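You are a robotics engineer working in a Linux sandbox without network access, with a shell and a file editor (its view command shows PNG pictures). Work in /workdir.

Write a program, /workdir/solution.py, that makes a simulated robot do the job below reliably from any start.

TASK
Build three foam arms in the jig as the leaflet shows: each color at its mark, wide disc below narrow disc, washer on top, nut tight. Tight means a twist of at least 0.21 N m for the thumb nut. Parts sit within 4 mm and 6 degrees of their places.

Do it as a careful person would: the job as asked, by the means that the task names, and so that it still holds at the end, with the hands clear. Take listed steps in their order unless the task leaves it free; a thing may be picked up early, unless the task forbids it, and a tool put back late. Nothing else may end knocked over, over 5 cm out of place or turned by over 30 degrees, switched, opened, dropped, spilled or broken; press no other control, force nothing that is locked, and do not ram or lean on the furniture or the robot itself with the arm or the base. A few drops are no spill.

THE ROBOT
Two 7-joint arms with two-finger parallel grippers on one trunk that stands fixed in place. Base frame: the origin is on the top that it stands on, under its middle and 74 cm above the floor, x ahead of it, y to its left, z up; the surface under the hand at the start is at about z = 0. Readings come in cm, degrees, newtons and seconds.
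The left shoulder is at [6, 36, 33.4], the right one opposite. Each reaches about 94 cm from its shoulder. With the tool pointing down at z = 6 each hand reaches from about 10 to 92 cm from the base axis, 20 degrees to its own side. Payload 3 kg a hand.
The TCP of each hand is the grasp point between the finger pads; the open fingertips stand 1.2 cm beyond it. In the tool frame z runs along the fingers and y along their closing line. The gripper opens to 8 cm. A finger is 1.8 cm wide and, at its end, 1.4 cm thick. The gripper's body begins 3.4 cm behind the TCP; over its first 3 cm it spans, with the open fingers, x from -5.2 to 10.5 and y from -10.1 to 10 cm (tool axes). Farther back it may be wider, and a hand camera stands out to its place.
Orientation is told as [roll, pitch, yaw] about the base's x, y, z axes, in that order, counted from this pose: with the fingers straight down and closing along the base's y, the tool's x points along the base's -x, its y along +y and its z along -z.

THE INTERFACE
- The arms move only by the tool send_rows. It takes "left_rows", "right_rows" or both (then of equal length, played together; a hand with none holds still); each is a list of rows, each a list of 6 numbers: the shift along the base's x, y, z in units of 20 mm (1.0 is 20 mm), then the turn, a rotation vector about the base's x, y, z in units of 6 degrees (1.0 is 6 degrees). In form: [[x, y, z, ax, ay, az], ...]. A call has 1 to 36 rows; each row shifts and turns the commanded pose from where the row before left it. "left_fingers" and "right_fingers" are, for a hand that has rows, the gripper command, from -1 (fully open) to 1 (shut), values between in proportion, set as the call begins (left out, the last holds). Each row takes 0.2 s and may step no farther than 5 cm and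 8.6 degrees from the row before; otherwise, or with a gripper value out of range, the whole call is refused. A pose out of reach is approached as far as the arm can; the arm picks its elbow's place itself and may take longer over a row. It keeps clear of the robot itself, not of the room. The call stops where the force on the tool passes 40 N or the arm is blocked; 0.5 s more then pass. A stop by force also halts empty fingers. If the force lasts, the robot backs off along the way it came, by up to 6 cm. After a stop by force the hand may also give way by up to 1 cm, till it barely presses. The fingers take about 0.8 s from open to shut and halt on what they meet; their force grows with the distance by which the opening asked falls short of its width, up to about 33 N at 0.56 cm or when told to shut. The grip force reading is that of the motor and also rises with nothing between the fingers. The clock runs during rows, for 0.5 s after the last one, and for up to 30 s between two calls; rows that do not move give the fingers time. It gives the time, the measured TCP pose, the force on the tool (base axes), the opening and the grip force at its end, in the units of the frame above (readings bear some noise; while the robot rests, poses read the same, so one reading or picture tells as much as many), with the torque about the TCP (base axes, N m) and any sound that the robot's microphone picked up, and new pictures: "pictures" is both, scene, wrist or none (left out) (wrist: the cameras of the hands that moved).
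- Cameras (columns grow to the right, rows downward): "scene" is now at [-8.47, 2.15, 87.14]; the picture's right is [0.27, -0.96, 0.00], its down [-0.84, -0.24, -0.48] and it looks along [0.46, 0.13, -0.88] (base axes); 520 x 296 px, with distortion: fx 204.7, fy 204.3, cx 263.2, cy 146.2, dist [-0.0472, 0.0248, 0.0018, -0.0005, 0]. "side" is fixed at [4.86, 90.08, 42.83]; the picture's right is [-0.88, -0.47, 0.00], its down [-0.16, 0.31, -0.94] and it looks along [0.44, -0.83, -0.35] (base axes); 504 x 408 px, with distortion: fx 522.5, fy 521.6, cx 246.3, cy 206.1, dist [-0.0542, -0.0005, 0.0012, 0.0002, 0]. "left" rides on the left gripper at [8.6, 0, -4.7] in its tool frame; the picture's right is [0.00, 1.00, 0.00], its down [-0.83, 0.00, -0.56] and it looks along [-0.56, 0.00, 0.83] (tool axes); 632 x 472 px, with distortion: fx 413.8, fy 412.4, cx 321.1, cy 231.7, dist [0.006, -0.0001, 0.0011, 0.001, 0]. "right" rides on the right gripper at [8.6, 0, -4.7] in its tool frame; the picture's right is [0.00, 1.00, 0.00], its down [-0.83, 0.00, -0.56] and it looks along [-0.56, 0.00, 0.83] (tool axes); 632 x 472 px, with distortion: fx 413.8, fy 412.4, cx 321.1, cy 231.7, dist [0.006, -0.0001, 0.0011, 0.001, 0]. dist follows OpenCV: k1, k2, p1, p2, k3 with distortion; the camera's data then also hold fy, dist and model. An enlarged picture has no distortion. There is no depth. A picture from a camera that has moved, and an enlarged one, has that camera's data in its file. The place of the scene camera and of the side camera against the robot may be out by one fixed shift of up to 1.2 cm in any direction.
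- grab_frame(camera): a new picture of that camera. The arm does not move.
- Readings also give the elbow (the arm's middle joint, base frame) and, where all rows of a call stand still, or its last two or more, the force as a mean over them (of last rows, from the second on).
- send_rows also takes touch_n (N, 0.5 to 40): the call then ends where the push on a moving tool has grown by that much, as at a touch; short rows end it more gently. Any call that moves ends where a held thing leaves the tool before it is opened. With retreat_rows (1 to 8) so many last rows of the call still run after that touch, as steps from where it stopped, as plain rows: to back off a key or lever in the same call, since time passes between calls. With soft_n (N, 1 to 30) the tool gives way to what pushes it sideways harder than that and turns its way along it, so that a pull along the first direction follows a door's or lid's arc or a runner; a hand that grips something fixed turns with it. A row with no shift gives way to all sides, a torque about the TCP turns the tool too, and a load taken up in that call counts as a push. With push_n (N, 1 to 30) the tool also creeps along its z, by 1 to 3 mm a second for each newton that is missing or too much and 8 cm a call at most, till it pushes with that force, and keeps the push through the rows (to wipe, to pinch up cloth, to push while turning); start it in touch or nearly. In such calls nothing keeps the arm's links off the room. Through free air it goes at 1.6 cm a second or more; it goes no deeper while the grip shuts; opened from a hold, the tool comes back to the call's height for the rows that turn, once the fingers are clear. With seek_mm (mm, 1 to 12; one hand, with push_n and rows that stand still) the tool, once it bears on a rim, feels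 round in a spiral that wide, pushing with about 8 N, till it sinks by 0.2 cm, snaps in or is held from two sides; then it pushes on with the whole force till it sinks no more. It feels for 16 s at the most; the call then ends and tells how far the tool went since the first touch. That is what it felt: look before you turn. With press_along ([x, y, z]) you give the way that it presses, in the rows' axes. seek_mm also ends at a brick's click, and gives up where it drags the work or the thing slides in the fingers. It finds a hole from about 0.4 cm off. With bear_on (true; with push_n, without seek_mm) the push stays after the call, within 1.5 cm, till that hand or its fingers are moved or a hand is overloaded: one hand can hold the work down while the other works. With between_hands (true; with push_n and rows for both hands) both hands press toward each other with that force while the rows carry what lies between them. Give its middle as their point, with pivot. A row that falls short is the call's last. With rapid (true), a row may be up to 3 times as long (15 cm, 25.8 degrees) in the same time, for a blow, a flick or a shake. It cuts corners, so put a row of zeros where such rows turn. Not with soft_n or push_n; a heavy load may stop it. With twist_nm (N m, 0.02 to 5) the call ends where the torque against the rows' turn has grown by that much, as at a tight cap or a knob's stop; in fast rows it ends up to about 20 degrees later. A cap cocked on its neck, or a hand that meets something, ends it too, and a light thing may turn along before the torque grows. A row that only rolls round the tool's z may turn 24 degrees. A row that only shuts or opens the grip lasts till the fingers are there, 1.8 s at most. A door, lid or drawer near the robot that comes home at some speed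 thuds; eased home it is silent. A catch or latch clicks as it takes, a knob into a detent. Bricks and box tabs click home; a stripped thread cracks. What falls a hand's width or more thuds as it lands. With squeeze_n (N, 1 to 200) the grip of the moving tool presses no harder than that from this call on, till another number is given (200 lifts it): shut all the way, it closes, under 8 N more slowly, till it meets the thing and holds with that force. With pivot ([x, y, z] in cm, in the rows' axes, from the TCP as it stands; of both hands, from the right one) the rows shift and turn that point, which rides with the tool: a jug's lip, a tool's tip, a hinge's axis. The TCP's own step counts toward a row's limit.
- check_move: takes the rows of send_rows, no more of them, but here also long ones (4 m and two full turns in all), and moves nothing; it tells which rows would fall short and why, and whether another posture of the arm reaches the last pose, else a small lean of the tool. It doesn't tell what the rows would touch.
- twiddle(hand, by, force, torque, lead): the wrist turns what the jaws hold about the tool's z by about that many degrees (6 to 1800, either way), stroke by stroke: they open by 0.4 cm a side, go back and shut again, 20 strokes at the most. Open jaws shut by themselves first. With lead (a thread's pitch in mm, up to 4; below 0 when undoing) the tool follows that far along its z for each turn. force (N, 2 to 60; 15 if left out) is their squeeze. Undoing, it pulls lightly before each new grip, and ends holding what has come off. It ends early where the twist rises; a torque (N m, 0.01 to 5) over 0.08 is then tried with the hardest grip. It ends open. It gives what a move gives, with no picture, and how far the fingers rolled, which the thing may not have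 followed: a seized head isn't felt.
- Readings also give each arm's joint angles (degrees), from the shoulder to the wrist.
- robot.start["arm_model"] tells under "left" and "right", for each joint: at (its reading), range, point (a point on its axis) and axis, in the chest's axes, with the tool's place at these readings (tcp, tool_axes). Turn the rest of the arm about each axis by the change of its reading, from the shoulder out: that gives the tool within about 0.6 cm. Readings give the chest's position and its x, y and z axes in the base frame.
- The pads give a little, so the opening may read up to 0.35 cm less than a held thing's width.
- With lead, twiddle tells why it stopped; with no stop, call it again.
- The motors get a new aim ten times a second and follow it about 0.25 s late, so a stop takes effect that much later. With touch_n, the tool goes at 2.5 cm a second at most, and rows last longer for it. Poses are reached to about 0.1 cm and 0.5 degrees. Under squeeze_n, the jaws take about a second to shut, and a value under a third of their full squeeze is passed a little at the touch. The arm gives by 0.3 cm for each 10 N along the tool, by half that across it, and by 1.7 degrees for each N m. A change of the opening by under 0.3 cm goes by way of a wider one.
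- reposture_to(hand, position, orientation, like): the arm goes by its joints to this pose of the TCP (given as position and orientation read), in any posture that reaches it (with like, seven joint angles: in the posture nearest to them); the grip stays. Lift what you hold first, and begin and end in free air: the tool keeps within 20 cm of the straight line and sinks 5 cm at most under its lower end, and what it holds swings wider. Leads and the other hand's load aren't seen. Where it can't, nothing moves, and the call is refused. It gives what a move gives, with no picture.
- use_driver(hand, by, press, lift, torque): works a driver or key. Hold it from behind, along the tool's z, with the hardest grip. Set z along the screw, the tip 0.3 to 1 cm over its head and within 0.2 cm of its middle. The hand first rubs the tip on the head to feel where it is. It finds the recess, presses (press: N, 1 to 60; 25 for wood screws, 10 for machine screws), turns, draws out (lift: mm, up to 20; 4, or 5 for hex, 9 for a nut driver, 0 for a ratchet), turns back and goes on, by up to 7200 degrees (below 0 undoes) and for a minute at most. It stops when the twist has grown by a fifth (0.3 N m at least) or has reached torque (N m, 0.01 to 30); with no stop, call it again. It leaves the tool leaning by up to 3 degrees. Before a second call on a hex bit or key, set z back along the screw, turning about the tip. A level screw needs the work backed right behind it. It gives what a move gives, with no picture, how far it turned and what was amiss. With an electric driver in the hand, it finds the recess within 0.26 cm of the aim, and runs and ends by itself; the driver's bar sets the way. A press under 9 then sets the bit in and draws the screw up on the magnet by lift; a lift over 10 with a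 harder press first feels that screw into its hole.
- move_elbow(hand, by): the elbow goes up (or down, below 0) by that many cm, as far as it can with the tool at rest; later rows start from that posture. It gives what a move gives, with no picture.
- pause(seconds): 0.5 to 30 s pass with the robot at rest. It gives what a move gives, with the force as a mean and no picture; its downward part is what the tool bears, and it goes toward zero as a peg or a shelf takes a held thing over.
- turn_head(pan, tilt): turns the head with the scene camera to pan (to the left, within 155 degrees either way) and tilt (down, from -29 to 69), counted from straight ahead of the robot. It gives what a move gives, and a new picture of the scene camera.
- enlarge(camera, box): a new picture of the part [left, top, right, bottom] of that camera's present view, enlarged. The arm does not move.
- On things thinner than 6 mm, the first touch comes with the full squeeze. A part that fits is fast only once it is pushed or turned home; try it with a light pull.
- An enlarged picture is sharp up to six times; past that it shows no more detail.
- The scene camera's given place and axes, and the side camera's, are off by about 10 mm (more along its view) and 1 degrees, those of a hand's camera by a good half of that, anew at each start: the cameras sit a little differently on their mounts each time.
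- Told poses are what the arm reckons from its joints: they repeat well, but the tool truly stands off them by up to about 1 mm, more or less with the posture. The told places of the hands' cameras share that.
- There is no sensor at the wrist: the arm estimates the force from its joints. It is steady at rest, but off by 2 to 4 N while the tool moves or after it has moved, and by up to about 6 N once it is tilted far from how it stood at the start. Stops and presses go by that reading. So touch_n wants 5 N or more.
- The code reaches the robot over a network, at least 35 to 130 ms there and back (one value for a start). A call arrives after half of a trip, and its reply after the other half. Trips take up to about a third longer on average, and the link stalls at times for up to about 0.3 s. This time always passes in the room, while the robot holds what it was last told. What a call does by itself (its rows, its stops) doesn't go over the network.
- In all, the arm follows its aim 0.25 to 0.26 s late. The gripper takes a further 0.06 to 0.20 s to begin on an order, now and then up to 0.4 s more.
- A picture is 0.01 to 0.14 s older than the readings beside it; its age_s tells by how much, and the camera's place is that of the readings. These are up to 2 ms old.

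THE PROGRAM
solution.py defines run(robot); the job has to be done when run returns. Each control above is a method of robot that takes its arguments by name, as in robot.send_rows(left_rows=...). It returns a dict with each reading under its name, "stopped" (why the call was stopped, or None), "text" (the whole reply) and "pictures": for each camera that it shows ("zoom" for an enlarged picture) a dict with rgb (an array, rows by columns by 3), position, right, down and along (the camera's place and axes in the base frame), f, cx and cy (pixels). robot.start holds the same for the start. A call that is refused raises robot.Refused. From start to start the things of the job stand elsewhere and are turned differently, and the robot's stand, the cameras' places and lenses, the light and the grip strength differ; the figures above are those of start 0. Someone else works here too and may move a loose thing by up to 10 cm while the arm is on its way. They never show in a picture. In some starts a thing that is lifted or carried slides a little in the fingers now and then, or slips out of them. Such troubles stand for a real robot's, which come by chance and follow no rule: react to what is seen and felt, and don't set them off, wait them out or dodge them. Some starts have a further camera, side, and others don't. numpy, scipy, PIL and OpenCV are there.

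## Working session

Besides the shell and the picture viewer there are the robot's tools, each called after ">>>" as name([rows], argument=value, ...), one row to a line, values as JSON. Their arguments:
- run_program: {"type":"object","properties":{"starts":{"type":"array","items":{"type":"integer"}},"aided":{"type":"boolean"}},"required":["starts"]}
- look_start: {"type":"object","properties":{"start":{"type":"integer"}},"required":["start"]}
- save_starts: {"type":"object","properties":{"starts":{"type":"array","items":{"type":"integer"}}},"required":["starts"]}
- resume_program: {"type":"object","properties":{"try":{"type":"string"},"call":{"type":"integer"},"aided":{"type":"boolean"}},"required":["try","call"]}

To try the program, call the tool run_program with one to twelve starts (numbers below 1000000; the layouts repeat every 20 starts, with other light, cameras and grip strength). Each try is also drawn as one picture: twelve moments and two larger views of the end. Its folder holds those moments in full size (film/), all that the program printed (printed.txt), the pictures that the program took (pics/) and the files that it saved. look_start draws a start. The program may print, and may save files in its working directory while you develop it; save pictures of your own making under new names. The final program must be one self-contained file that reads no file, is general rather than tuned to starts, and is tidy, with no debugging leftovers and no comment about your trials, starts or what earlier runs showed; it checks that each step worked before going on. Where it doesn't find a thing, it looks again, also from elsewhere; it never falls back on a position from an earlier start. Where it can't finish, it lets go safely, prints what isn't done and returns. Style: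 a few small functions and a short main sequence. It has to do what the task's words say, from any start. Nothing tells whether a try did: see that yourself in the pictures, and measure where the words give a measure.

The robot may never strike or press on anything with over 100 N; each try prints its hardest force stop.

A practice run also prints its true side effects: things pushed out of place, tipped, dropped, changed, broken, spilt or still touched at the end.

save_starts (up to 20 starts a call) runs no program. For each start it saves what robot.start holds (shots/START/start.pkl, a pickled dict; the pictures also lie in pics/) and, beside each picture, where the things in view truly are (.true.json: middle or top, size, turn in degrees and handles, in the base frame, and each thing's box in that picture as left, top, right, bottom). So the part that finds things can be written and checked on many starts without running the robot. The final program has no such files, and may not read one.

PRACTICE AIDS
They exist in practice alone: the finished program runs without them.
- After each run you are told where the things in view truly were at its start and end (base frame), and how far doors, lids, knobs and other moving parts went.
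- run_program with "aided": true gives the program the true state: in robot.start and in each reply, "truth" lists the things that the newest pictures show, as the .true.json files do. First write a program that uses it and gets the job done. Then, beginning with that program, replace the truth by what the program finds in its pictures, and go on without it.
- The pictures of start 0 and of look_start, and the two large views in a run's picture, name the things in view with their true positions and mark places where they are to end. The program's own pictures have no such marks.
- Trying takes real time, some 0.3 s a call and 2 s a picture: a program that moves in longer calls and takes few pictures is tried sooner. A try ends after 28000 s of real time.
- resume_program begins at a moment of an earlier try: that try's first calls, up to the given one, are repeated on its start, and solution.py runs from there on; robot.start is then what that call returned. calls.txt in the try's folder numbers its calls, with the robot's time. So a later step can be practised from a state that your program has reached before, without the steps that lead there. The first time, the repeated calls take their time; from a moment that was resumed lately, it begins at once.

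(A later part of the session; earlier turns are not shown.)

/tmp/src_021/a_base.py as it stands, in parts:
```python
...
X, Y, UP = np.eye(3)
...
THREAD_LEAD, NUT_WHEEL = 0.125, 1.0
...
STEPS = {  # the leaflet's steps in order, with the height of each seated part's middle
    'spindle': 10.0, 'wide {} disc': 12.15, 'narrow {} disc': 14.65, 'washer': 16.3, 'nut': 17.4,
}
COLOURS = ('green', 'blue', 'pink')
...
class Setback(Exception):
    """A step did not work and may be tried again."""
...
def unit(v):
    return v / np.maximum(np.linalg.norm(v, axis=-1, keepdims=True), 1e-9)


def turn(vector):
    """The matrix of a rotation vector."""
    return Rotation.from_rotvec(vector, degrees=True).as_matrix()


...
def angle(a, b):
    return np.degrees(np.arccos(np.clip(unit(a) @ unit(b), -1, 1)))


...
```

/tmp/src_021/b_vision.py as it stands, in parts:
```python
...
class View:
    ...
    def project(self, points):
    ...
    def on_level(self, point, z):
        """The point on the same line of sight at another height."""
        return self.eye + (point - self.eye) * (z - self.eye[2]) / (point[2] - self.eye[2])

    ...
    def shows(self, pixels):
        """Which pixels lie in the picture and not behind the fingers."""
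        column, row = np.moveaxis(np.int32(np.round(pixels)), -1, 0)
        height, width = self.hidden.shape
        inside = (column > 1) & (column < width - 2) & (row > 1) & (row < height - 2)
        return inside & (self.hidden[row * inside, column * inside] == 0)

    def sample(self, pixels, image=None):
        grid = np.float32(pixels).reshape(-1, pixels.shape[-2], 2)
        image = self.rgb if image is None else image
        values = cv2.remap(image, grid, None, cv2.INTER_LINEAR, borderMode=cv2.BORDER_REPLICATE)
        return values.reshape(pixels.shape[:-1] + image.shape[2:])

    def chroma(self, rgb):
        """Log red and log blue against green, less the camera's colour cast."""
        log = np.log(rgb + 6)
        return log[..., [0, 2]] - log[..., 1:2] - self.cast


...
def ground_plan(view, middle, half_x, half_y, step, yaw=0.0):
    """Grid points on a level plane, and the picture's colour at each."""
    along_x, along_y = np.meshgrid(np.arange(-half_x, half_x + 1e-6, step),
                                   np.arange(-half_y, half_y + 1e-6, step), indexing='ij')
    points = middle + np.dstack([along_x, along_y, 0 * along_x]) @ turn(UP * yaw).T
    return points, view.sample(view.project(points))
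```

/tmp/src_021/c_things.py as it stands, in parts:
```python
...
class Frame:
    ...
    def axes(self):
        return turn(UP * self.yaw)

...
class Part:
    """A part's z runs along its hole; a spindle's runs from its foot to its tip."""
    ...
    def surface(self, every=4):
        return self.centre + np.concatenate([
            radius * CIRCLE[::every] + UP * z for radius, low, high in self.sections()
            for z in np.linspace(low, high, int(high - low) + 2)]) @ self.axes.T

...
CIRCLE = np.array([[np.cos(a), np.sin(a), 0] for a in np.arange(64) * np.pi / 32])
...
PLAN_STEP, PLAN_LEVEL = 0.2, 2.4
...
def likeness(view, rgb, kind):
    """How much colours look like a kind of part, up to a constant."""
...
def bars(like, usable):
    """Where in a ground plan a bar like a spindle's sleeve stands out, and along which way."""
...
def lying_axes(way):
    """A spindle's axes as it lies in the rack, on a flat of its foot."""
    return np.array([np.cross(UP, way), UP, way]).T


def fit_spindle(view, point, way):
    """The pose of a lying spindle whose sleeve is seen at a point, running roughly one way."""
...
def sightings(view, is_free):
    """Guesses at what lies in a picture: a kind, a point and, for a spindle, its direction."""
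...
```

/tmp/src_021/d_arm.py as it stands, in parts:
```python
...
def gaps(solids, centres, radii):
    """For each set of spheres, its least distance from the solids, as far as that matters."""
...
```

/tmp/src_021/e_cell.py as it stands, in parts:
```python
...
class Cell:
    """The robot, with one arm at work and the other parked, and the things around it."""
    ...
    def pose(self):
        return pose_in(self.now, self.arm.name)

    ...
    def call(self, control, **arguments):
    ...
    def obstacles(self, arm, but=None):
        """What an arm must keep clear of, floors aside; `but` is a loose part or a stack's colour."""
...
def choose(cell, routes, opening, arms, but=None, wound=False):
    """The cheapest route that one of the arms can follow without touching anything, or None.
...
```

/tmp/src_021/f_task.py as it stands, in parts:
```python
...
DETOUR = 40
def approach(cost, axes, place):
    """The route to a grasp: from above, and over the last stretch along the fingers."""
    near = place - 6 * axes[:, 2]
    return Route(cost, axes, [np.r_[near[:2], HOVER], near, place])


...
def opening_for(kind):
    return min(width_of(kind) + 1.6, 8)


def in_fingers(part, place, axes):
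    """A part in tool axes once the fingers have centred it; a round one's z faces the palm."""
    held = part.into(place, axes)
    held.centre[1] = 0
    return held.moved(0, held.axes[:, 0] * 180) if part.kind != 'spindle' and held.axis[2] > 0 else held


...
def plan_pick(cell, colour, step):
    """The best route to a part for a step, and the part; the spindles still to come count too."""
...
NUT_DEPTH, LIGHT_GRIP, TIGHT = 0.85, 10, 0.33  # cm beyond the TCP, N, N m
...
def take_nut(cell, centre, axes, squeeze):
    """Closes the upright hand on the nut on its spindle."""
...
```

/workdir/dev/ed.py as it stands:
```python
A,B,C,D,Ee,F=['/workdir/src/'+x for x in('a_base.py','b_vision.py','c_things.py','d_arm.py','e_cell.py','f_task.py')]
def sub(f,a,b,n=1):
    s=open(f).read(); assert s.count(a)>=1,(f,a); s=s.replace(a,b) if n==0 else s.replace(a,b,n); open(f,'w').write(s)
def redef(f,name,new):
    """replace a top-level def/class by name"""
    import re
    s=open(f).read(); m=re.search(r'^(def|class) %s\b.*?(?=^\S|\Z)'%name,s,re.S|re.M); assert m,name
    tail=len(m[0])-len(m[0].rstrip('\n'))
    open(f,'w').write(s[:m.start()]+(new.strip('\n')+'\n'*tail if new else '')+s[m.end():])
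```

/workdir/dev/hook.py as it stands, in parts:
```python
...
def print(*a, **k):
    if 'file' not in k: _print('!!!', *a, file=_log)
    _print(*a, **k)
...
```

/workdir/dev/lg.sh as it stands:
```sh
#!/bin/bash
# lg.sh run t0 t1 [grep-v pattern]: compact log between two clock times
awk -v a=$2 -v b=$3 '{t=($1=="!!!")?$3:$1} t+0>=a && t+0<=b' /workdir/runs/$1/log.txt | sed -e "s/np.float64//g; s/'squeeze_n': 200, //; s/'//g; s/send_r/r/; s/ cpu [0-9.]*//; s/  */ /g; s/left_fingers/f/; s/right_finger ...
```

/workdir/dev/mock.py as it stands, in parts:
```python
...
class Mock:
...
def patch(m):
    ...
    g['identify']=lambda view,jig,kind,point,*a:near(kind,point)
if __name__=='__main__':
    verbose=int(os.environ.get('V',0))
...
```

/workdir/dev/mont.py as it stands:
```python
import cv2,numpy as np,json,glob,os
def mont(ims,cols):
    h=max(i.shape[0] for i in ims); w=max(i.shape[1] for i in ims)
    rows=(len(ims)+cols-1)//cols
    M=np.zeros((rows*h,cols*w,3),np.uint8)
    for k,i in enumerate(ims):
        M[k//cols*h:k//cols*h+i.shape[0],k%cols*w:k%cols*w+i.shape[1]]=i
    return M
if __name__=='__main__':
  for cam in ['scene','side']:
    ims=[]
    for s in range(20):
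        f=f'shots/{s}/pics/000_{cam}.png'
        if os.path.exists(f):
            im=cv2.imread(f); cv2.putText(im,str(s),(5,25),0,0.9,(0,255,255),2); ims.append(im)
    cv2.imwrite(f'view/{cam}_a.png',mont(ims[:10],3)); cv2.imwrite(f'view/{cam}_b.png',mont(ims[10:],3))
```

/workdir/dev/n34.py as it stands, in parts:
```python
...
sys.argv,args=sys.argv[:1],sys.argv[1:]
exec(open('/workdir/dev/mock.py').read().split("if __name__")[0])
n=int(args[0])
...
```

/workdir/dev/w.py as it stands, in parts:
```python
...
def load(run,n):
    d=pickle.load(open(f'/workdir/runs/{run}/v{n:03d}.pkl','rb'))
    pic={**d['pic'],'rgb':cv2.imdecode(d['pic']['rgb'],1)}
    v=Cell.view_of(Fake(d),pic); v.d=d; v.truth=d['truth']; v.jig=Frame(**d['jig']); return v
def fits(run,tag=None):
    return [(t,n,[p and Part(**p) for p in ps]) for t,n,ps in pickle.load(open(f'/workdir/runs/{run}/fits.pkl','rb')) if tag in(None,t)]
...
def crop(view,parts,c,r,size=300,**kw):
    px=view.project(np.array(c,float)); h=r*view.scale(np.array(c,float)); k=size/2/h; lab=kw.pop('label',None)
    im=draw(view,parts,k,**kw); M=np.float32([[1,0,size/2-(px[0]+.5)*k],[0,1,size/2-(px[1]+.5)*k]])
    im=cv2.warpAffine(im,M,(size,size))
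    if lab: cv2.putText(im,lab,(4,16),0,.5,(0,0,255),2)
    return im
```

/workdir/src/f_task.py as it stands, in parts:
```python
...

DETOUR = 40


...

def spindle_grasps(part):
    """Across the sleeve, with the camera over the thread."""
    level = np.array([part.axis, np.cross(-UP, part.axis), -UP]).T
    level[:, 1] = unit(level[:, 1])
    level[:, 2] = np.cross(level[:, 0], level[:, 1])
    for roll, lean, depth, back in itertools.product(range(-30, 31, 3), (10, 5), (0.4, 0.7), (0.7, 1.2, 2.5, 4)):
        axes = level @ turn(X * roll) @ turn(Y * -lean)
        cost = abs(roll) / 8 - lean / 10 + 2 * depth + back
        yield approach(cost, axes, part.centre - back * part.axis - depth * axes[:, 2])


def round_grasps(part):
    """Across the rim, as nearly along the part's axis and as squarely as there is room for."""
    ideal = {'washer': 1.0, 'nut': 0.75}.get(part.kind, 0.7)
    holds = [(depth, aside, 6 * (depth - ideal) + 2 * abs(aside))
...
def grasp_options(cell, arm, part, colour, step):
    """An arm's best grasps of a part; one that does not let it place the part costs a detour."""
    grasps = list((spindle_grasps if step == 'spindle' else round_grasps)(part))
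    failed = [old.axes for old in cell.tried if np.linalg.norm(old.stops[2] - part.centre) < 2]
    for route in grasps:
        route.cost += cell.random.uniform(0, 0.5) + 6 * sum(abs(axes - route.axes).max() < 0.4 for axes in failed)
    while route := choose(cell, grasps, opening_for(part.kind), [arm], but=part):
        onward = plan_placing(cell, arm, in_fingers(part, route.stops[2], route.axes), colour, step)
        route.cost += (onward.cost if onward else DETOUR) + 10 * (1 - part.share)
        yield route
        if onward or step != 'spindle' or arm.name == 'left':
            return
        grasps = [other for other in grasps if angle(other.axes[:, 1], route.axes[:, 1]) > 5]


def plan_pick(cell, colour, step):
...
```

```bash
cd /workdir && grep -l "crack" runs/0*/log.txt; cat > dev/n36.py <<'EOF'
import glob,re,numpy as np
op=[];cl=[];mv=[]
for f in sorted(glob.glob('runs/021_start*/log.txt')):
    prev=None;prev2=None;curve=False
    for l in open(f):
        if 'TQ curve' in l: curve=True
        m=re.search(r'#\d+ (\w+) (\w) (\d+) (\{.*?\}) .*Mz (\S+) w (\S+)',l)
        if not m: continue
        cur=(m[1],int(m[3]),m[4],float(m[5]),float(m[6]))
        if prev and cur[1]==1 and 'squeeze' in cur[2] and prev[1]==12 and cur[4]>4: op.append(cur[3]-prev[3])
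        if prev and cur[1]==1 and 'squeeze_n\': 10' in cur[2]: cl.append(cur[3]-prev[3])
        if curve and cur[1]==1: print(f[9:16],'held',prev[3],'opened',cur[3],'diff %.2f'%(prev[3]-cur[3])); curve=False
        prev=cur
print(len(op),np.mean(op),np.std(op),np.percentile(op,[5,25,50,75,95])); print(len(cl),np.mean(cl),np.std(cl))
EOF
python3 dev/n36.py; W=150 bash dev/lg.sh 021_start60 625 645 | head -30
```

```text
start60 held 0.17 opened -0.12 diff 0.29
start61 held 0.46 opened 0.09 diff 0.37
start64 held 0.45 opened 0.08 diff 0.37
start65 held 0.4 opened 0.06 diff 0.34
start66 held 0.32 opened -0.05 diff 0.37
start67 held 0.28 opened -0.08 diff 0.36
start67 held 0.36 opened 0.07 diff 0.29
start67 held 0.32 opened 0.03 diff 0.29
start68 held 0.21 opened -0.04 diff 0.25
start69 held 0.44 opened 0.08 diff 0.36
start70 held 0.35 opened 0.03 diff 0.32
start71 held 0.12 opened -0.12 diff 0.24
start71 held 0.13 opened -0.22 diff 0.35
start71 held -0.04 opened -0.28 diff 0.24
150 -0.0244 0.06498697305357949 [-0.1255 -0.06   -0.02    0.01    0.0855]
149 -6.711409395973245e-05 0.050307732794470754
 625.5 #480 r r 12 [35.96, 19.03, 18.34] F [2.8, 1.9, -1.1] Mz 0.0 w 4.44
 626.2 #481 r r 1 {f: -0.1} [35.97, 19.03, 18.24] F [1.7, -0.7, -0.3] Mz 0.03 w 4.44
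 627.4 #482 r r 1 {f: 1.0} [35.97, 19.03, 18.24] F [1.9, 0.2, 0.4] Mz 0.05 w 2.66
 639.8 #484 twiddl r 0 {by: 150, force: 33, torque: 0.33, lead: 1.25} [35.97, 19.06, 18.23] F [0.9, 0.8, 0.7] Mz 0.16 w 4.17 fingers rolled: 2.0 strok
 639.8 TQ twiddle (135.0, [36.0, 19.0, 17.4]) -> (127.0, [36.0, 19.0, 17.4]) [fingers rolled: 2.0, stopped: the twist at the wrist rose to the torque 
 641.1 #486 r r 1 {f: -0.1} [35.97, 19.07, 18.23] F [0.5, -0.5, -0.5] Mz 0.1 w 4.44
 642.6 #487 r r 1 {f: 1.0} [35.97, 19.07, 18.23] F [0.2, 0.0, 0.1] Mz 0.1 w 2.62
 643.8 #488 r r 3 [35.97, 19.07, 18.23] F [0.1, 0.2, 0.2] Mz 0.11 w 2.62
 645.0 #490 r r 3 [36.02, 19.06, 18.23] F [1.4, 1.4, 1.8] Mz -0.2 w 2.62
```

```bash
cd /workdir && cat > /tmp/e.py <<'EOF'
import sys; sys.path.insert(0,'/workdir/dev')
from ed import *
redef(F,'twist_home','''
def twist_home(cell, centre):
    """Turns the nut on with a hard grip, until the wrist has felt the torque twice running."""
    felt = 0
    for _ in range(10):
        take_nut(cell, np.r_[centre[:2], STEPS['nut']], cell.pose()[1], 200)
        cell.call('twiddle', hand=cell.arm.name, by=150, force=33, torque=TIGHT, lead=10 * THREAD_LEAD)
        felt = felt + 1 if 'rose to the torque' in cell.now['text'] else 0
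        if felt == 2:
            return
    raise Setback('the nut did not come tight')
''')
EOF
python3 /tmp/e.py
cat > dev/n37.py <<'EOF'
import glob,re,sys,numpy as np
for f in sorted(glob.glob('runs/%s_start*/log.txt'%sys.argv[1])):
    L=open(f).read().split('\n')
    for i,l in enumerate(L):
        m=re.search(r'^ *([\d.]+) DROP (.*) at \[(.*)\]',l)
        if m and 'now' not in l:
            at=np.array(m[3].split(),float); now=[x for x in L[i:i+6] if 'DROP now' in x][0]
            ps=[(np.array([float(v) for v in a.split(',')]),t) for a,t in re.findall(r'array\(\[(.*?)\]\), (\d+)',now)]
            ps=[p for p in ps if p[0][2]<8]
            p=min(ps,key=lambda p:np.linalg.norm((p[0]-at)[:2])) if ps else None
            key=[x for x in L[:i] if '=====' in x][-1].split('=====')[1].split('call')[0]
            msgs=[];end=None
            for x in L[i+3:]:
                if '=====' in x and key not in x: end=float(x[:6]); break
                if x.startswith('!!!') and 'induced' not in x: msgs.append(x.split(': ')[-1][:22])
            print(f[14:16],m[1],m[2].replace(' disc',''),at[:2].round(),'->',p and (p[0].round(1).tolist(),p[1]),end and round(end-float(m[1])),len(msgs),set(msgs) or '')
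EOF
python3 dev/n37.py 021
```

```text
60 409.0 washer [9. 3.] -> ([9.0, 3.0, 1.5], '0') 46 0 
60 476.5 nut [-4.  3.] -> ([-3.8, 2.6, 2.6], '0') 208 0 
61 135.9 spindle [-2. 17.] -> ([-7.4, 13.9, 2.8], '85') 72 0 
61 339.8 narrow green [ 8. -9.] -> ([7.7, -8.6, 2.5], '0') 54 0 
61 417.9 narrow blue [  4. -10.] -> ([4.8, -9.8, 2.9], '15') 45 0 
62 102.2 spindle [-6. 13.] -> ([-12.0, 24.9, 3.5], '90') 588 3 {'no arm can look there.', 'a spindle was not foun'}
62 714.1 spindle [ 2. 24.] -> ([1.5, 23.6, 4.1], '88') 59 0 
62 990.2 narrow pink [ -4. -15.] -> ([-3.9, -15.1, 2.8], '16') 51 0 
63 127.3 spindle [-6. 22.] -> ([-5.0, 22.8, 3.2], '79') 52 0 
63 194.7 spindle [-3. 16.] -> ([-4.0, 14.7, 3.1], '102') None 1 {'!!! Traceback (most re'}
64 124.5 spindle [-8. 23.] -> ([-11.5, 23.3, 3.2], '80') 51 0 
64 399.2 wide green [ 10. -12.] -> ([11.1, -14.0, 4.1], '45') 87 0 
64 590.6 washer [ 6. 19.] -> ([5.7, 19.2, 1.6], '0') 38 0 
64 644.6 washer [ 9. 10.] -> ([8.6, 10.0, 1.6], '0') 47 0 
65 270.1 wide pink [ -2. -31.] -> ([-1.8, -31.2, 2.4], '0') 54 0 
65 338.0 narrow green [ 8. -4.] -> ([7.8, -3.5, 2.4], '0') 45 0 
65 401.3 narrow blue [ 10. -16.] -> ([10.1, -15.6, 2.4], '0') 55 0 
65 494.9 washer [ 6. 14.] -> ([6.0, 14.3, 1.6], '0') 44 0 
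65 574.0 washer [6. 5.] -> ([5.6, 5.1, 1.6], '0') 47 0 
65 800.6 nut [-6.  5.] -> ([-14.3, 3.0, 2.2], '29') 152 0 
66 102.2 spindle [-0. 24.] -> ([-0.7, 23.3, 3.7], '77') 80 0 
66 200.8 spindle [-12.  14.] -> ([-21.2, 14.3, 1.6], '85') 569 2 {'a spindle was not foun'}
66 787.2 spindle [-1. 13.] -> ([-10.1, 17.5, 2.8], '85') 90 5 {'there is no room to gr'}
66 991.0 nut [-2.  4.] -> ([-9.3, 2.0, 1.9], '0') None 0 
68 92.6 spindle [-4. 18.] -> ([-9.6, 14.2, 2.8], '85') 70 0 
68 179.5 spindle [-10.   6.] -> ([-16.1, 15.3, 2.6], '85') 119 0 
68 547.5 washer [15. 10.] -> ([15.2, 10.0, 1.6], '0') 40 0 
68 762.6 nut [-8. -1.] -> ([-8.5, -1.5, 1.8], '0') None 1 {'!!! Traceback (most re'}
69 212.9 wide green [2. 1.] -> ([10.8, 9.5, 2.5], '0') 47 0 
69 438.9 washer [7. 4.] -> ([7.0, 4.0, 1.6], '0') 44 0 
69 500.0 nut [-8. -0.] -> ([-7.8, -0.3, 1.9], '0') 205 0 
70 207.8 wide green [  5. -10.] -> ([5.2, -9.3, 2.9], '10') 57 0 
70 470.9 washer [6. 2.] -> ([5.5, 2.0, 1.5], '0') 122 5 {'there is no room to gr'}
70 624.0 nut [-3.  0.] -> ([-5.4, -2.1, 2.6], '180') 180 0 
```

```bash
cd /workdir && W=150 bash dev/lg.sh 021_start66 200 490 "#" | grep -E "spindle" | awk '{print}' | grep -E "\[1[0-9]\.[0-9]* +[12][0-9]" | head -20; cat dev/w.py | head -40
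```

```text
"""offline helpers for hook-saved views"""
import glob,pickle,time,sys,os
import numpy as np,cv2
exec(''.join(open(f).read() for f in sorted(glob.glob('/workdir/src/[a-f]_*.py'))))
from mont import mont
np.set_printoptions(precision=2,suppress=True,linewidth=220)
def kind_of(n): return 'spindle' if 'spindle' in n else n.replace('foam ','').replace('thick ','').replace('thumb ','')
class Fake:
    def __init__(s,d): s.d=d; s.arm=s; s.mount=d['mount']; s.cast=d['cast']; s.held=d['held'] and Part(**d['held'])
    def pose(s): return s.d['pose']
    def reading(s,n): return s.d['width']
def load(run,n):
    d=pickle.load(open(f'/workdir/runs/{run}/v{n:03d}.pkl','rb'))
    pic={**d['pic'],'rgb':cv2.imdecode(d['pic']['rgb'],1)}
    v=Cell.view_of(Fake(d),pic); v.d=d; v.truth=d['truth']; v.jig=Frame(**d['jig']); return v
def fits(run,tag=None):
    return [(t,n,[p and Part(**p) for p in ps]) for t,n,ps in pickle.load(open(f'/workdir/runs/{run}/fits.pkl','rb')) if tag in(None,t)]
def true_near(v,kind,c):
    T=[t for t in v.truth if kind_of(t['name'])==kind]
    return min(T,key=lambda t:np.linalg.norm(c-t['centre'])) if T else None
def draw(view,parts,k=1,gain=1.3,label=None):
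    im=cv2.resize(np.uint8(np.clip(view.rgb[...,::-1]*gain,0,255)),None,fx=k,fy=k,interpolation=cv2.INTER_CUBIC if k>1 else cv2.INTER_AREA)
    for p in parts:
        if p is None: continue
        P,_,f=outline_of(p,view)
        for q in (view.project(P[f>0])+.5)*k-.5: cv2.circle(im,tuple(int(a) for a in np.round(q)),0 if k<2 else 1,(0,255,255),-1)
    if label: cv2.putText(im,label,(4,16),0,.5,(0,0,255),2)
    return im
def crop(view,parts,c,r,size=300,**kw):
    px=view.project(np.array(c,float)); h=r*view.scale(np.array(c,float)); k=size/2/h; lab=kw.pop('label',None)
    im=draw(view,parts,k,**kw); M=np.float32([[1,0,size/2-(px[0]+.5)*k],[0,1,size/2-(px[1]+.5)*k]])
    im=cv2.warpAffine(im,M,(size,size))
    if lab: cv2.putText(im,lab,(4,16),0,.5,(0,0,255),2)
    return im
```

```bash
cd /workdir && cat > dev/n38.py <<'EOF'
import sys; sys.path.insert(0,'/workdir/dev')
exec(open('/workdir/dev/w.py').read())
run='021_start66'; c=np.array([14.8,19.4,1.6]); ims=[]
for f in sorted(glob.glob(f'/workdir/runs/{run}/v*.pkl')):
    n=int(f[-7:-4])
    d=pickle.load(open(f,'rb'))
    if d['call']<190 or d['pic']['f']>450: continue
    v=load(run,n)
    if v.shows(v.project(c)) and len(ims)<8:
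        S=[(k,p.round(1)) for k,p,w in sightings(v,lambda p:np.ones(p.shape[:-1],bool)) if np.linalg.norm((p-c)[:2])<7]
        print(n,d['hand'],v.eye,S); ims.append(crop(v,[],c,14,label=str(n)))
    if len(ims)==8: break
cv2.imwrite('/workdir/m.png',mont(ims,4))
EOF
OMP_NUM_THREADS=1 python3 -u dev/n38.py
```

```text
136 left [29.74 31.23 42.84] [('washer', array([15.3, 16.2,  2.4])), ('washer', array([14.9, 18.4,  2.4])), ('nut', array([17.1, 17.8,  2.4])), ('nut', array([17.3, 14. ,  2.4])), ('nut', array([14.5, 25.8,  2.4]))]
187 left [23.   19.66 42.8 ] [('washer', array([15.1, 16.1,  2.4])), ('nut', array([14.9, 21.9,  2.4])), ('nut', array([16.7, 13.1,  2.4])), ('nut', array([16.9, 17.1,  2.4]))]
221 left [19.93 -9.32 42.81] [('washer', array([15.2, 15.9,  2.4])), ('nut', array([16.8, 18.5,  2.4]))]
255 left [19.78 45.81 42.81] [('washer', array([15. , 18.1,  2.4])), ('nut', array([17. , 17.5,  2.4])), ('nut', array([15.4, 21.3,  2.4])), ('nut', array([14.4, 26.1,  2.4]))]
288 right [36.13  1.14 43.02] [('washer', array([15.6, 15.7,  2.4])), ('nut', array([17.2, 18.3,  2.4]))]
307 left [44.29 18.06 42.85] [('nut', array([17.4, 13.5,  2.4]))]
325 left [24.05 23.52 42.89] [('washer', array([15.3, 16.1,  2.4])), ('nut', array([16.7, 13.1,  2.4])), ('nut', array([16.9, 18.1,  2.4])), ('nut', array([14.3, 25.7,  2.4])), ('nut', array([15.1, 21.7,  2.4]))]
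384 left [37.34 28.12 42.86] [('nut', array([17.4, 16.8,  2.4])), ('nut', array([17.2, 18.6,  2.4])), ('nut', array([14.6, 25.6,  2.4]))]
```

View /workdir/m.png

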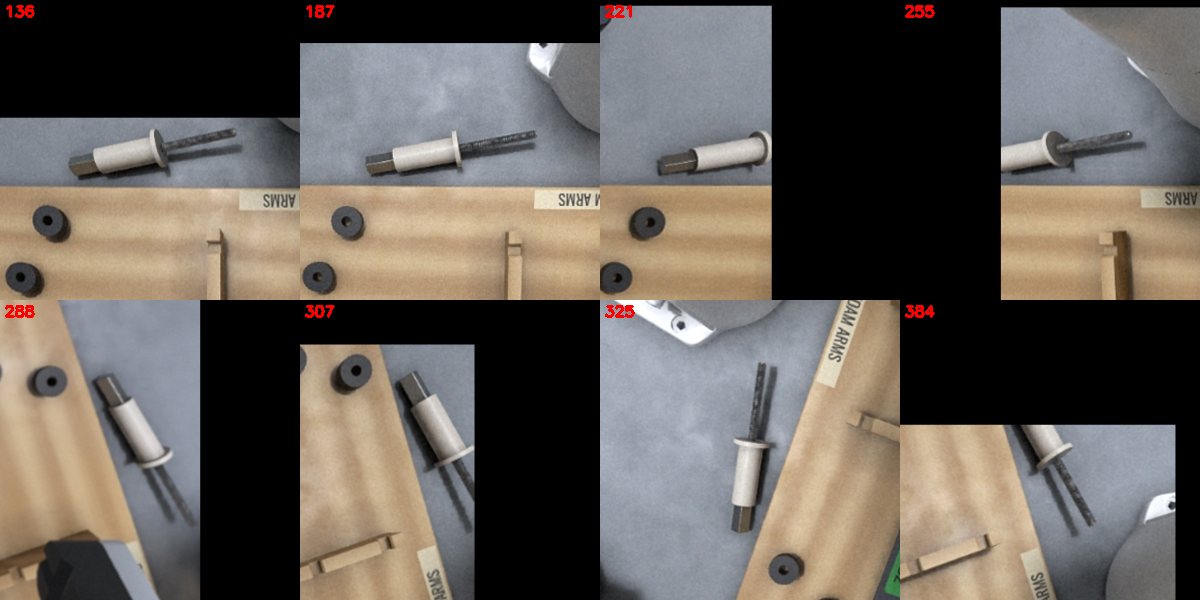

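```bash
cd /workdir && cat > dev/n39.py <<'EOF'
import sys; sys.path.insert(0,'/workdir/dev')
exec(open('/workdir/dev/w.py').read())
_peaks=peaks
def peaks(r,least,most):
    global R; R=r; return _peaks(r,0.08,20)
def resp(v):
    points, rgb = ground_plan(v, v.on_level(v.eye + v.axes[:, 2], PLAN_LEVEL), 28, 36, PLAN_STEP)
    on=(points-v.jig.origin)
    usable=v.shows(v.project(points))&(on[...,0]<17)&~((abs(on[...,0])<2.2)&(abs(on[...,1])<11.5))
    b=bars(cv2.GaussianBlur(likeness(v,rgb,'spindle'),(0,0),.8),usable)
    return [(round(float(R.flat[at]),2),points.reshape(-1,3)[at],w) for at,w in b]
c=np.array([14.8,19.4,1.6])
for n in (136,187,255,288,325):
    v=load('021_start66',n); r=resp(v)
    hit=[x for x in r if np.linalg.norm((x[1]-c)[:2])<5]
    print(n,[x[0] for x in r],[(x[0],x[1].round(1)) for x in hit])
    if hit: print('   ',vars(fit_spindle(v,*hit[0][1:])))
for run in sorted(glob.glob('/workdir/runs/021_start*'))[::2]:
    run=run.split('/')[-1]; k=0; out=[]
    for n in range(10,70):
        d=pickle.load(open(f'/workdir/runs/{run}/v{n:03d}.pkl','rb'))
        if d['pic']['f']<450 and d['pic']['position'][2]>38 and d['hand']!='watch' and n>11:
            out.append([x[0] for x in resp(load(run,n)) if x[0]>.11])
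    print(run,out[:3])
EOF
OMP_NUM_THREADS=1 python3 -u dev/n39.py 2>&1 | tr -d '\n' | sed -E 's/  +/ /g; s/(021_|[0-9]{3} \[)/\n\1/g' | sed -E "s/'axes'.*'share'/share/" | cut -c1-260
```

```text
136 [0.46, 0.44, 0.39, 0.35, 0.26, 0.18, 0.16, 0.15, 0.14, 0.14, 0.13, 0.13, 0.13, 0.13, 0.11, 0.11, 0.11, 0.1, 0.09, 0.09] [(0.14, array([17.9, 22.4, 2.4])), (0.1, array([14.7, 17.2, 2.4]))] {'kind': 'spindle', 'centre': array([18.16, 21.11, 3.25]), share: np
187 [0.52, 0.44, 0.43, 0.32, 0.3, 0.27, 0.27, 0.2, 0.17, 0.15, 0.14, 0.14, 0.12, 0.11, 0.1, 0.1, 0.1, 0.09, 0.09] [(0.2, array([16.9, 23.7, 2.4])), (0.1, array([16.9, 15.3, 2.4])), (0.1, array([14.1, 16.3, 2.4]))] {'kind': 'spindle', 'centre': array([17.21, 21
255 [0.57, 0.41, 0.21, 0.21, 0.12, 0.11, 0.1, 0.09, 0.09, 0.09, 0.08, 0.08] [(0.12, array([15. , 16.5, 2.4]))] {'kind': 'spindle', 'centre': array([14.98, 20. , 2.59]), share: np.float64(0.8419744050664495)}
288 [0.49, 0.41, 0.36, 0.24, 0.22, 0.2, 0.17, 0.16, 0.15, 0.15, 0.15, 0.12, 0.12, 0.11, 0.1, 0.1, 0.08] [(0.24, array([17.4, 23.5, 2.4]))] {'kind': 'spindle', 'centre': array([17.83, 19.54, 3.15]), share: np.float64(0.3317313896117052)}
325 [0.54, 0.43, 0.37, 0.34, 0.33, 0.32, 0.22, 0.2, 0.18, 0.18, 0.16, 0.16, 0.16, 0.13, 0.13, 0.13, 0.12, 0.11, 0.1, 0.09] [(0.18, array([17.5, 22.1, 2.4])), (0.1, array([14.1, 16.3, 2.4])), (0.09, array([16.7, 15.5, 2.4]))] {'kind': 'spindle', 'centre': array
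021_start60 [[0.5, 0.46, 0.44, 0.43, 0.38, 0.18, 0.16, 0.14, 0.14, 0.12], [0.69, 0.67, 0.43, 0.42, 0.39, 0.17, 0.14, 0.14, 0.12, 0.12, 0.12], [0.16, 0.16, 0.15, 0.14, 0.14, 0.13, 0.13]]
021_start62 [[0.49, 0.44, 0.41, 0.4, 0.4, 0.36, 0.23, 0.15, 0.15, 0.13], [0.68, 0.64, 0.43, 0.43, 0.42, 0.21, 0.16, 0.16, 0.14, 0.13, 0.13], [0.21, 0.18, 0.14, 0.13, 0.12]]
021_start64 [[0.49, 0.44, 0.43, 0.43, 0.41, 0.35, 0.34, 0.2, 0.19, 0.16, 0.15, 0.14, 0.13], [0.62, 0.6, 0.43, 0.43, 0.41, 0.25, 0.23, 0.16, 0.16, 0.16, 0.14, 0.14, 0.13, 0.13], [0.22, 0.21, 0.17, 0.16, 0.13, 0.12]]
021_start66 [[0.49, 0.44, 0.44, 0.41, 0.36, 0.35, 0.27, 0.19, 0.17, 0.16, 0.14, 0.12, 0.12], [0.72, 0.65, 0.43, 0.43, 0.43, 0.25, 0.22, 0.18, 0.18, 0.17, 0.17, 0.15, 0.14, 0.14, 0.13, 0.13], [0.28, 0.19, 0.17, 0.17, 0.14, 0.12, 0.12]]
021_start68 [[0.48, 0.43, 0.41, 0.4, 0.34, 0.25, 0.18, 0.18, 0.17, 0.16, 0.12], [0.71, 0.7, 0.44, 0.43, 0.4, 0.18, 0.17, 0.16, 0.16, 0.15, 0.13, 0.13, 0.13, 0.13, 0.13, 0.12, 0.12, 0.12, 0.12, 0.12], [0.21, 0.14, 0.14, 0.13, 0.12, 0.12]]
021_start70 [[0.51, 0.44, 0.43, 0.4, 0.36, 0.23, 0.19, 0.18, 0.17, 0.16, 0.16, 0.14, 0.13], [0.62, 0.55, 0.41, 0.4, 0.4, 0.38, 0.2, 0.18, 0.18, 0.17, 0.16, 0.16, 0.16, 0.15, 0.13, 0.13, 0.12], [0.21, 0.2, 0.18, 0.16, 0.15, 0.14, 0.13, 0.13, 0.13, 0.13, 0.12]]
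```

```bash
cd /workdir && grep -H "no longer\|lie still\|did not close\|fell short\|held up\|refused" runs/0{15,16,17,19,20,21}_start*/log.txt | sed -E 's/runs.//; s/.log.txt:!!! At / /' | awk '{k=$1; $1=""; $2=""; $3=""; c[k ":" substr($0,1,60)]++} END{for(i in c) print i, c[i]}' | sort | grep -v "^01[567].*refused" | cut -c1-110; for s in 61 62 63 65 68; do W=160 bash dev/lg.sh 021_start$s 0 2000 "#" | grep -E "identify|=====|DROP" | tail -400 | grep -v None | tail -4 | cut -c1-150; echo; done
```

```text
015_start0:   the fingers did not close on the wide pink disc. 1
015_start0:   the nut is no longer where it was. 7
015_start10:   the hand was held up: None. 1
015_start10:   the hand was held up: stopped in row 3 (right hand): the  1
015_start10:   the hand was held up: stopped in row 4 (right hand): the  1
015_start10:   the spindle is no longer where it was. 8
015_start17:   the hand was held up: None. 1
015_start17:   the hand was held up: stopped in row 4 (left hand): the f 1
015_start17:   the hand was held up: stopped in row 4 (right hand): the  1
015_start17:   the hand was held up: stopped in row 5 (right hand): the  1
015_start8:   the hand was held up: None. 1
015_start8:   the hand was held up: stopped in row 3 (left hand): the f 4
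015_start8:   the hand was held up: stopped in row 3 (right hand): the  2
016_start10:   the hand fell short of its aim (stopped in row 4 (right h 2
016_start10:   the hand fell short of its aim (stopped in row 5 (right h 2
016_start2:   the narrow pink disc is no longer where it was. 1
017_start17:   the hand fell short of its aim (stopped in row 2 (right h 1
019_start22:   the washer is no longer where it was. 1
019_start36:   the wide blue disc is no longer where it was. 1
019_start37:   reposture_to was refused: it found no way there; nothing  2
019_start37:   the narrow green disc is no longer where it was. 1
019_start39:   the hand fell short of its aim (stopped in row 3 (right h 11
020_start40:   the washer is no longer where it was. 6
020_start44:   the washer is no longer where it was. 1
020_start48:   the washer is no longer where it was. 1
020_start57:   reposture_to was refused: it found no way there; nothing  2
020_start57:   the narrow blue disc is no longer where it was. 1
 463.3 ===== green washer call 442
 486.9 ===== blue washer call 462
 509.8 ===== green nut call 482
 672.2 ===== blue nut call 596

1004.8 identify v796 nut [17.19 1.92 2.4 ] -> nut [16.87 1.99 1.9 ] tilt 0.0 sh 0.96 ERR [ 0.07 -0.01 -0. ] tt 0
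1041.1 ===== blue washer call 1063
1066.0 ===== pink washer call 1083
1089.6 ===== blue nut call 1103

 209.8 identify v111 washer [49.22 14.71 2.4 ] -> washer [49.53 14.94 1.6 ] tilt 0.0 sh 0.99 ERR [0.03 0.04 0. ] tt 0
 209.8 identify v112 nut [23.62 10.51 2.4 ] -> nut [23.44 10.62 1.9 ] tilt 0.0 sh 0.97 ERR [-0.06 0.02 -0. ] tt 0
 209.8 identify v113 nut [26.62 5.11 2.4 ] -> nut [26.34 5.3 1.9 ] tilt 0.0 sh 0.97 ERR [-0.06 0. -0. ] tt 0
 209.8 identify v114 nut [27.42 -7.09 2.4 ] -> nut [27.25 -7.12 1.9 ] tilt 0.0 sh 0.98 ERR [-0.05 -0.02 -0. ] tt 0

 805.3 ===== blue nut call 688
 826.6 identify v277 nut [21.8 8.07 2.4 ] -> nut [21.62 8.06 2.15] tilt 28.3 sh 0.90 ERR [-0.08 0.06 -0.05] tt 29
 826.6 identify v279 nut [21.8 5.47 2.4 ] -> nut [21.56 5.33 1.9 ] tilt 0.0 sh 0.95 ERR [-0.04 0.03 -0. ] tt 0
 952.3 ===== pink nut call 777

 749.1 ===== blue nut call 655
 762.6 DROP nut at [-8.43 -1.32 24.17] f 0.41
 763.9 DROP now [(array([-9.62, -5.71, 2.55]), 90), (array([-8.52, -1.51, 1.85]), 0), (array([ 0.08, 8.99, 17.35]), 0)]
 767.3 ===== blue nut call 670
```

```bash
cd /workdir && cat > /tmp/e.py <<'EOF'
import sys; sys.path.insert(0,'/workdir/dev')
from ed import *
redef(F,'spindle_grasps','''
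def spindle_grasps(part):
    """Across the sleeve, with the camera over the thread; as a last resort, any way that will lift it."""
    level = np.array([part.axis, np.cross(-UP, part.axis), -UP]).T
    level[:, 1] = unit(level[:, 1])
    level[:, 2] = np.cross(level[:, 0], level[:, 1])
    ways = [(0, roll, lean, -lean / 10) for roll in range(-30, 31, 3) for lean in (10, 5)]
    ways += [(yaw, roll, lean, LAST_RESORT + abs(lean) / 10)
             for yaw in (0, 180) for roll in (-24, -12, 0, 12, 24) for lean in (-15, 0, 15, 30, 45, 55)]
    for (yaw, roll, lean, cost), depth, back in itertools.product(ways, (0.4, 0.7), (0.7, 1.2, 2.5, 4)):
        axes = level @ turn(UP * yaw) @ turn(X * roll) @ turn(Y * -lean)
        cost += abs(roll) / 8 + 2 * depth + back
        yield approach(cost, axes, part.centre - back * part.axis - depth * axes[:, 2])
''')
sub(F,"DETOUR = 40\n","DETOUR, LAST_RESORT = 40, 100\n")
sub(F,"""        if onward or step != 'spindle' or arm.name == 'left':
            return
        grasps = [other for other in grasps if angle(other.axes[:, 1], route.axes[:, 1]) > 5]
""","""        if onward or step != 'spindle' or arm.name == 'left':
            return
        grasps = [other for other in grasps
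                  if other.cost < LAST_RESORT and angle(other.axes[:, 1], route.axes[:, 1]) > 5]
""")
EOF
python3 /tmp/e.py; cat > dev/n40.py <<'EOF'
"""dropped spindles: graspable?"""
import sys
sys.argv,args=sys.argv[:1],sys.argv[1:]
exec(open('/workdir/dev/mock.py').read().split("if __name__")[0])
cases=[(1,[28.6,18.9,2.8],116,85,2),(4,[19.5,23.3,3.2],170,80,2),(6,[25.9,22.6,2.8],-100,85,1),(6,[14.8,19.4,1.6],17+90,85,1),(3,[32,14.7,3.2],90,90,2)]
rng=np.random.default_rng(int(args[0]))
if int(args[0]): cases=[(1,[36+rng.uniform(-16,6),5+rng.uniform(10,18),2.8],rng.uniform(0,360),85,int(rng.integers(3))) for _ in range(12)]
for n,c,yaw,tilt,k in cases:
    m=Mock(n); patch(m); cell=Cell(m); cell.jig=m.jig; cell.leaflet=m.leaf; cell.marks=dict(green=9.,blue=0.,pink=-9.)
    cell.slots=[p for p in m.parts if p.kind=='spindle']
    for col in COLOURS[:k]: cell.stacks[col]=['spindle']
    for col in COLOURS[k+1:]: cell.marks.pop(col)
    way=turn(UP*yaw)@-X; ax=turn(np.cross(way,UP)*(90-tilt))@lying_axes(way)
    part=Part('spindle',np.array(c),ax,1.); 
    if gaps(cell.obstacles(cell.arm),part.surface()[None],np.zeros(1))[0]<-.3 and int(args[0]): continue
    cell.loose=[p for p in m.parts if p.kind!='spindle']+[part]
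    t=time.time(); route,_=plan_pick(cell,COLOURS[k],'spindle'); out=''
    if route and route.cost>DETOUR:
        cell.arm=route.arm; cell.held=in_fingers(part,route.stops[2],route.axes); cell.loose.pop()
        out=[bool(choose(cell,w(cell),opening_for('spindle'),[cell.arm])) for w in (ways_into_rack,ways_onto_board)]
    print(np.array(c)-m.jig.origin,int(yaw),k,route and (round(route.cost),route.arm.name),out,'%.1f s'%(time.time()-t))
EOF
export OMP_NUM_THREADS=1; (python3 -u dev/n40.py 0 >/tmp/o1 2>&1 & python3 -u dev/n40.py 1 > /tmp/o2 2>&1; wait); cat /tmp/o1 /tmp/o2
```

```text
[-7.4 13.9  2.8] 116 2 (7, 'right')  0.8 s
[-11.5  23.3   3.2] 170 2 None  0.4 s
[-10.1  17.6   2.8] -100 1 (9, 'right')  0.8 s
[-21.2  14.4   1.6] 107 1 (115, 'right') [True, True] 1.0 s
[-4.  14.7  3.2] 90 2 (6, 'right')  0.8 s
[-7.  14.4  2.8] 9 2 (7, 'right')  0.5 s
[-11.5  12.1   2.8] 270 1 (8, 'right')  0.8 s
[-9.8 13.9  2.8] 353 2 (7, 'right')  0.8 s
[-12.5  17.8   2.8] 185 0 (53, 'right') [True, True] 0.9 s
[-14.6  15.1   2.8] 306 1 (144, 'right') [True, True] 2.0 s
```

```bash
cd /workdir && W=170 bash dev/lg.sh 021_start61 137 262 "#" | grep -E "> spindle|====|!!!" | head -14; W=170 bash dev/lg.sh 021_start66 788 850 "#" | grep -E "> spindle|====|!!!" | head; W=170 bash dev/lg.sh 021_start64 126 260 "#" | grep -E "> spindle|====|!!!" | head -8
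```

```text
!!! At 137 s: induced drop.
 140.7 ===== blue spindle call 128
 161.2 identify v87 spindle [30.26 20.25 2.4 ] -> spindle [28.66 18.97 3.02] tilt 84.5 sh 0.86 ERR [0.06 0.07 0.22] tt 85
 208.1 ===== pink spindle call 188
!!! At 208 s: there is no room to grasp a spindle.
 209.7 ===== pink spindle call 189
 213.7 identify v115 spindle [31.44 21.15 2.4 ] -> spindle [28.54 18.96 2.8 ] tilt 84.7 sh 0.90 ERR [-0.06 0.06 0. ] tt 85
!!! At 214 s: there is no room to grasp a spindle.
 224.5 ===== pink spindle call 208
 225.6 identify v134 spindle [30.91 20.7 2.4 ] -> spindle [28.55 18.96 2.72] tilt 84.8 sh 0.89 ERR [-0.05 0.06 -0.08] tt 85
!!! At 226 s: there is no room to grasp a spindle.
 238.4 ===== pink spindle call 230
 239.3 identify v151 spindle [30.16 20.24 2.4 ] -> spindle [28.55 18.94 2.79] tilt 84.5 sh 0.87 ERR [-0.05 0.04 -0.01] tt 85
!!! At 239 s: there is no room to grasp a spindle.
!!! At 789 s: induced drop.
 791.9 ===== pink spindle call 919
 802.4 identify v777 spindle [27.99 22.51 2.4 ] -> spindle [25.94 22.68 2.45] tilt 85.8 sh 0.84 ERR [ 0.04 0.08 -0.35] tt 85
!!! At 802 s: there is no room to grasp a spindle.
 811.5 ===== pink spindle call 946
 821.8 identify v800 spindle [28.31 22.39 2.4 ] -> spindle [25.93 22.58 2.8 ] tilt 84.0 sh 0.88 ERR [ 0.03 -0.02 -0. ] tt 85
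!!! At 822 s: there is no room to grasp a spindle.
 828.7 ===== pink spindle call 970
 839.0 identify v820 spindle [28.13 22.62 2.4 ] -> spindle [25.95 22.64 2.61] tilt 84.8 sh 0.86 ERR [ 0.05 0.04 -0.19] tt 85
!!! At 839 s: there is no room to grasp a spindle.
!!! At 126 s: induced drop.
 129.2 ===== blue spindle call 113
 139.9 identify v73 spindle [20.17 27.76 2.4 ] -> spindle [19.51 23.31 3.19] tilt 79.8 sh 0.89 ERR [ 0.01 0.01 -0.01] tt 80
 175.2 ===== pink spindle call 162
!!! At 175 s: there is no room to grasp a spindle.
 176.1 ===== pink spindle call 163
 179.2 identify v99 spindle [19.37 26.35 2.4 ] -> spindle [19.55 23.42 3.25] tilt 84.3 sh 0.77 ERR [0.05 0.12 0.05] tt 80
 251.0 identify v195 spindle [19.68 26.22 2.4 ] -> spindle [19.44 23.46 3.29] tilt 79.9 sh 0.89 ERR [-0.06 0.16 0.09] tt 80
```

```bash
cd /workdir && cat > /tmp/e.py <<'EOF'
s=open('/workdir/dev/n40.py').read()
s=s.replace("rng=np.random","""def real(run,v):
    p=[ps[0] for t,n,ps in pickle.load(open(f'runs/{run}/fits.pkl','rb')) if n==v][0]; a=p['axes'][:,2]
    return p['centre'],np.degrees(np.arctan2(-a[1],-a[0])),np.degrees(np.arccos(a[2]))
cases=[(1,*real('021_start61',115),2),(4,*real('021_start64',73),2),(6,*real('021_start66',800),1)]
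rng=np.random""")
s=s.replace("rng.uniform(10,18)","rng.uniform(10,30)").replace("range(12)","range(60)")
open('/workdir/dev/n40.py','w').write(s)
EOF
python3 /tmp/e.py; export OMP_NUM_THREADS=1; (python3 -u dev/n40.py 0 >/tmp/o1 2>&1 & python3 -u dev/n40.py 1 > /tmp/o2 2>&1; wait); cat /tmp/o1 /tmp/o2
```

```text
[-7.5 14.   2.8] 29 2 None  0.3 s
[-11.5  23.3   3.2] 80 2 None  0.5 s
[-10.1  17.6   2.8] -6 1 None  0.3 s
[ 1.7 13.8  2.8] 29 0 (6, 'right')  0.3 s
[-10.   10.1   2.8] 232 1 (10, 'right')  1.0 s
[-1.9 26.1  2.8] 346 0 (8, 'right')  0.5 s
[-3.  10.5  2.8] 242 1 None  0.2 s
[ 2.3 11.3  2.8] 297 1 None  0.2 s
[-12.1  17.9   2.8] 2 1 None  0.3 s
[-6.7 12.1  2.8] 227 0 (7, 'right')  0.5 s
[-10.6  15.1   2.8] 26 2 (7, 'right')  0.5 s
[ 4.2 23.8  2.8] 180 1 None  0.3 s
[-10.9  26.8   2.8] 140 1 (11, 'right')  0.7 s
[-9.7 25.   2.8] 159 2 (12, 'right')  1.0 s
[-11.4  28.1   2.8] 6 2 None  0.3 s
```

```bash
cd /workdir && cat > dev/n39.py <<'EOF'
import sys; sys.path.insert(0,'/workdir/dev')
exec(open('/workdir/dev/w.py').read())
_peaks=peaks
def peaks(r,least,most):
    global R; R=r; return _peaks(r,0.1,20)
def resp(v,ch,w):
    points, rgb = ground_plan(v, v.on_level(v.eye + v.axes[:, 2], PLAN_LEVEL), 28, 36, PLAN_STEP)
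    on=(points-v.jig.origin)
    usable=v.shows(v.project(points))&(on[...,0]<17)&~((abs(on[...,0])<2.2)&(abs(on[...,1])<11.5))
    off=np.linalg.norm(v.chroma(rgb)-ch,axis=-1)
    like=np.float32(w*np.exp(-.5*(off/.14)**2)+.8*np.log(rgb.mean(-1)+6))
    b=bars(cv2.GaussianBlur(like,(0,0),.8),usable)
    return [(round(float(R.flat[at]),2),points.reshape(-1,3)[at],w) for at,w in b]
c=np.array([15.2,16.6,1.5])
for n in (136,187,255,288,325):
    v=load('021_start66',n); f=lambda p:v.chroma(np.median(v.sample(v.project(np.array(p)+CIRCLE*.4)),0))
    print(n,'sleeve',f(c),'table',f([12,16,0]),end=' ')
    for ch,w in (((0,0),0),((.05,-.05),.6)):
        r=resp(v,ch,w); print([x[0] for x in r if np.linalg.norm((x[1]-c)[:2])<2.5],sum(x[0]>.2 for x in r),end=' ')
    print()
for run in sorted(glob.glob('/workdir/runs/021_start*')):
    run=run.split('/')[-1]
    t,n,(p,)=[f for f in fits(run,'identify') if f[2][0] and f[2][0].kind=='spindle'][0]
    v=load(run,n); f=lambda p:v.chroma(np.median(v.sample(v.project(np.array(p)+CIRCLE*.4)),0))
    print(f(p.centre-2.5*p.axis+UP*.8),end='')
EOF
OMP_NUM_THREADS=1 python3 -u dev/n39.py
```

```text
136 sleeve [ 0.02 -0.04] table [-0.06  0.04] [] 4 [0.21] 9 
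187 sleeve [ 0.01 -0.05] table [-0.05  0.05] [] 5 [0.2] 10 
255 sleeve [ 0.02 -0.05] table [-0.05  0.04] [0.11] 1 [0.24] 3 
288 sleeve [ 0.02 -0.05] table [-0.05  0.04] [] 3 [0.2] 5 
325 sleeve [ 0.02 -0.05] table [-0.05  0.05] [] 5 [0.2] 9 
[ 0.02 -0.05][ 0.01 -0.05][ 0.02 -0.05][ 0.02 -0.06][ 0.02 -0.04][ 0.02 -0.04][ 0.02 -0.05][ 0.02 -0.04][ 0.01 -0.05][ 0.02 -0.06][ 0.02 -0.04][ 0.02 -0.04]
```

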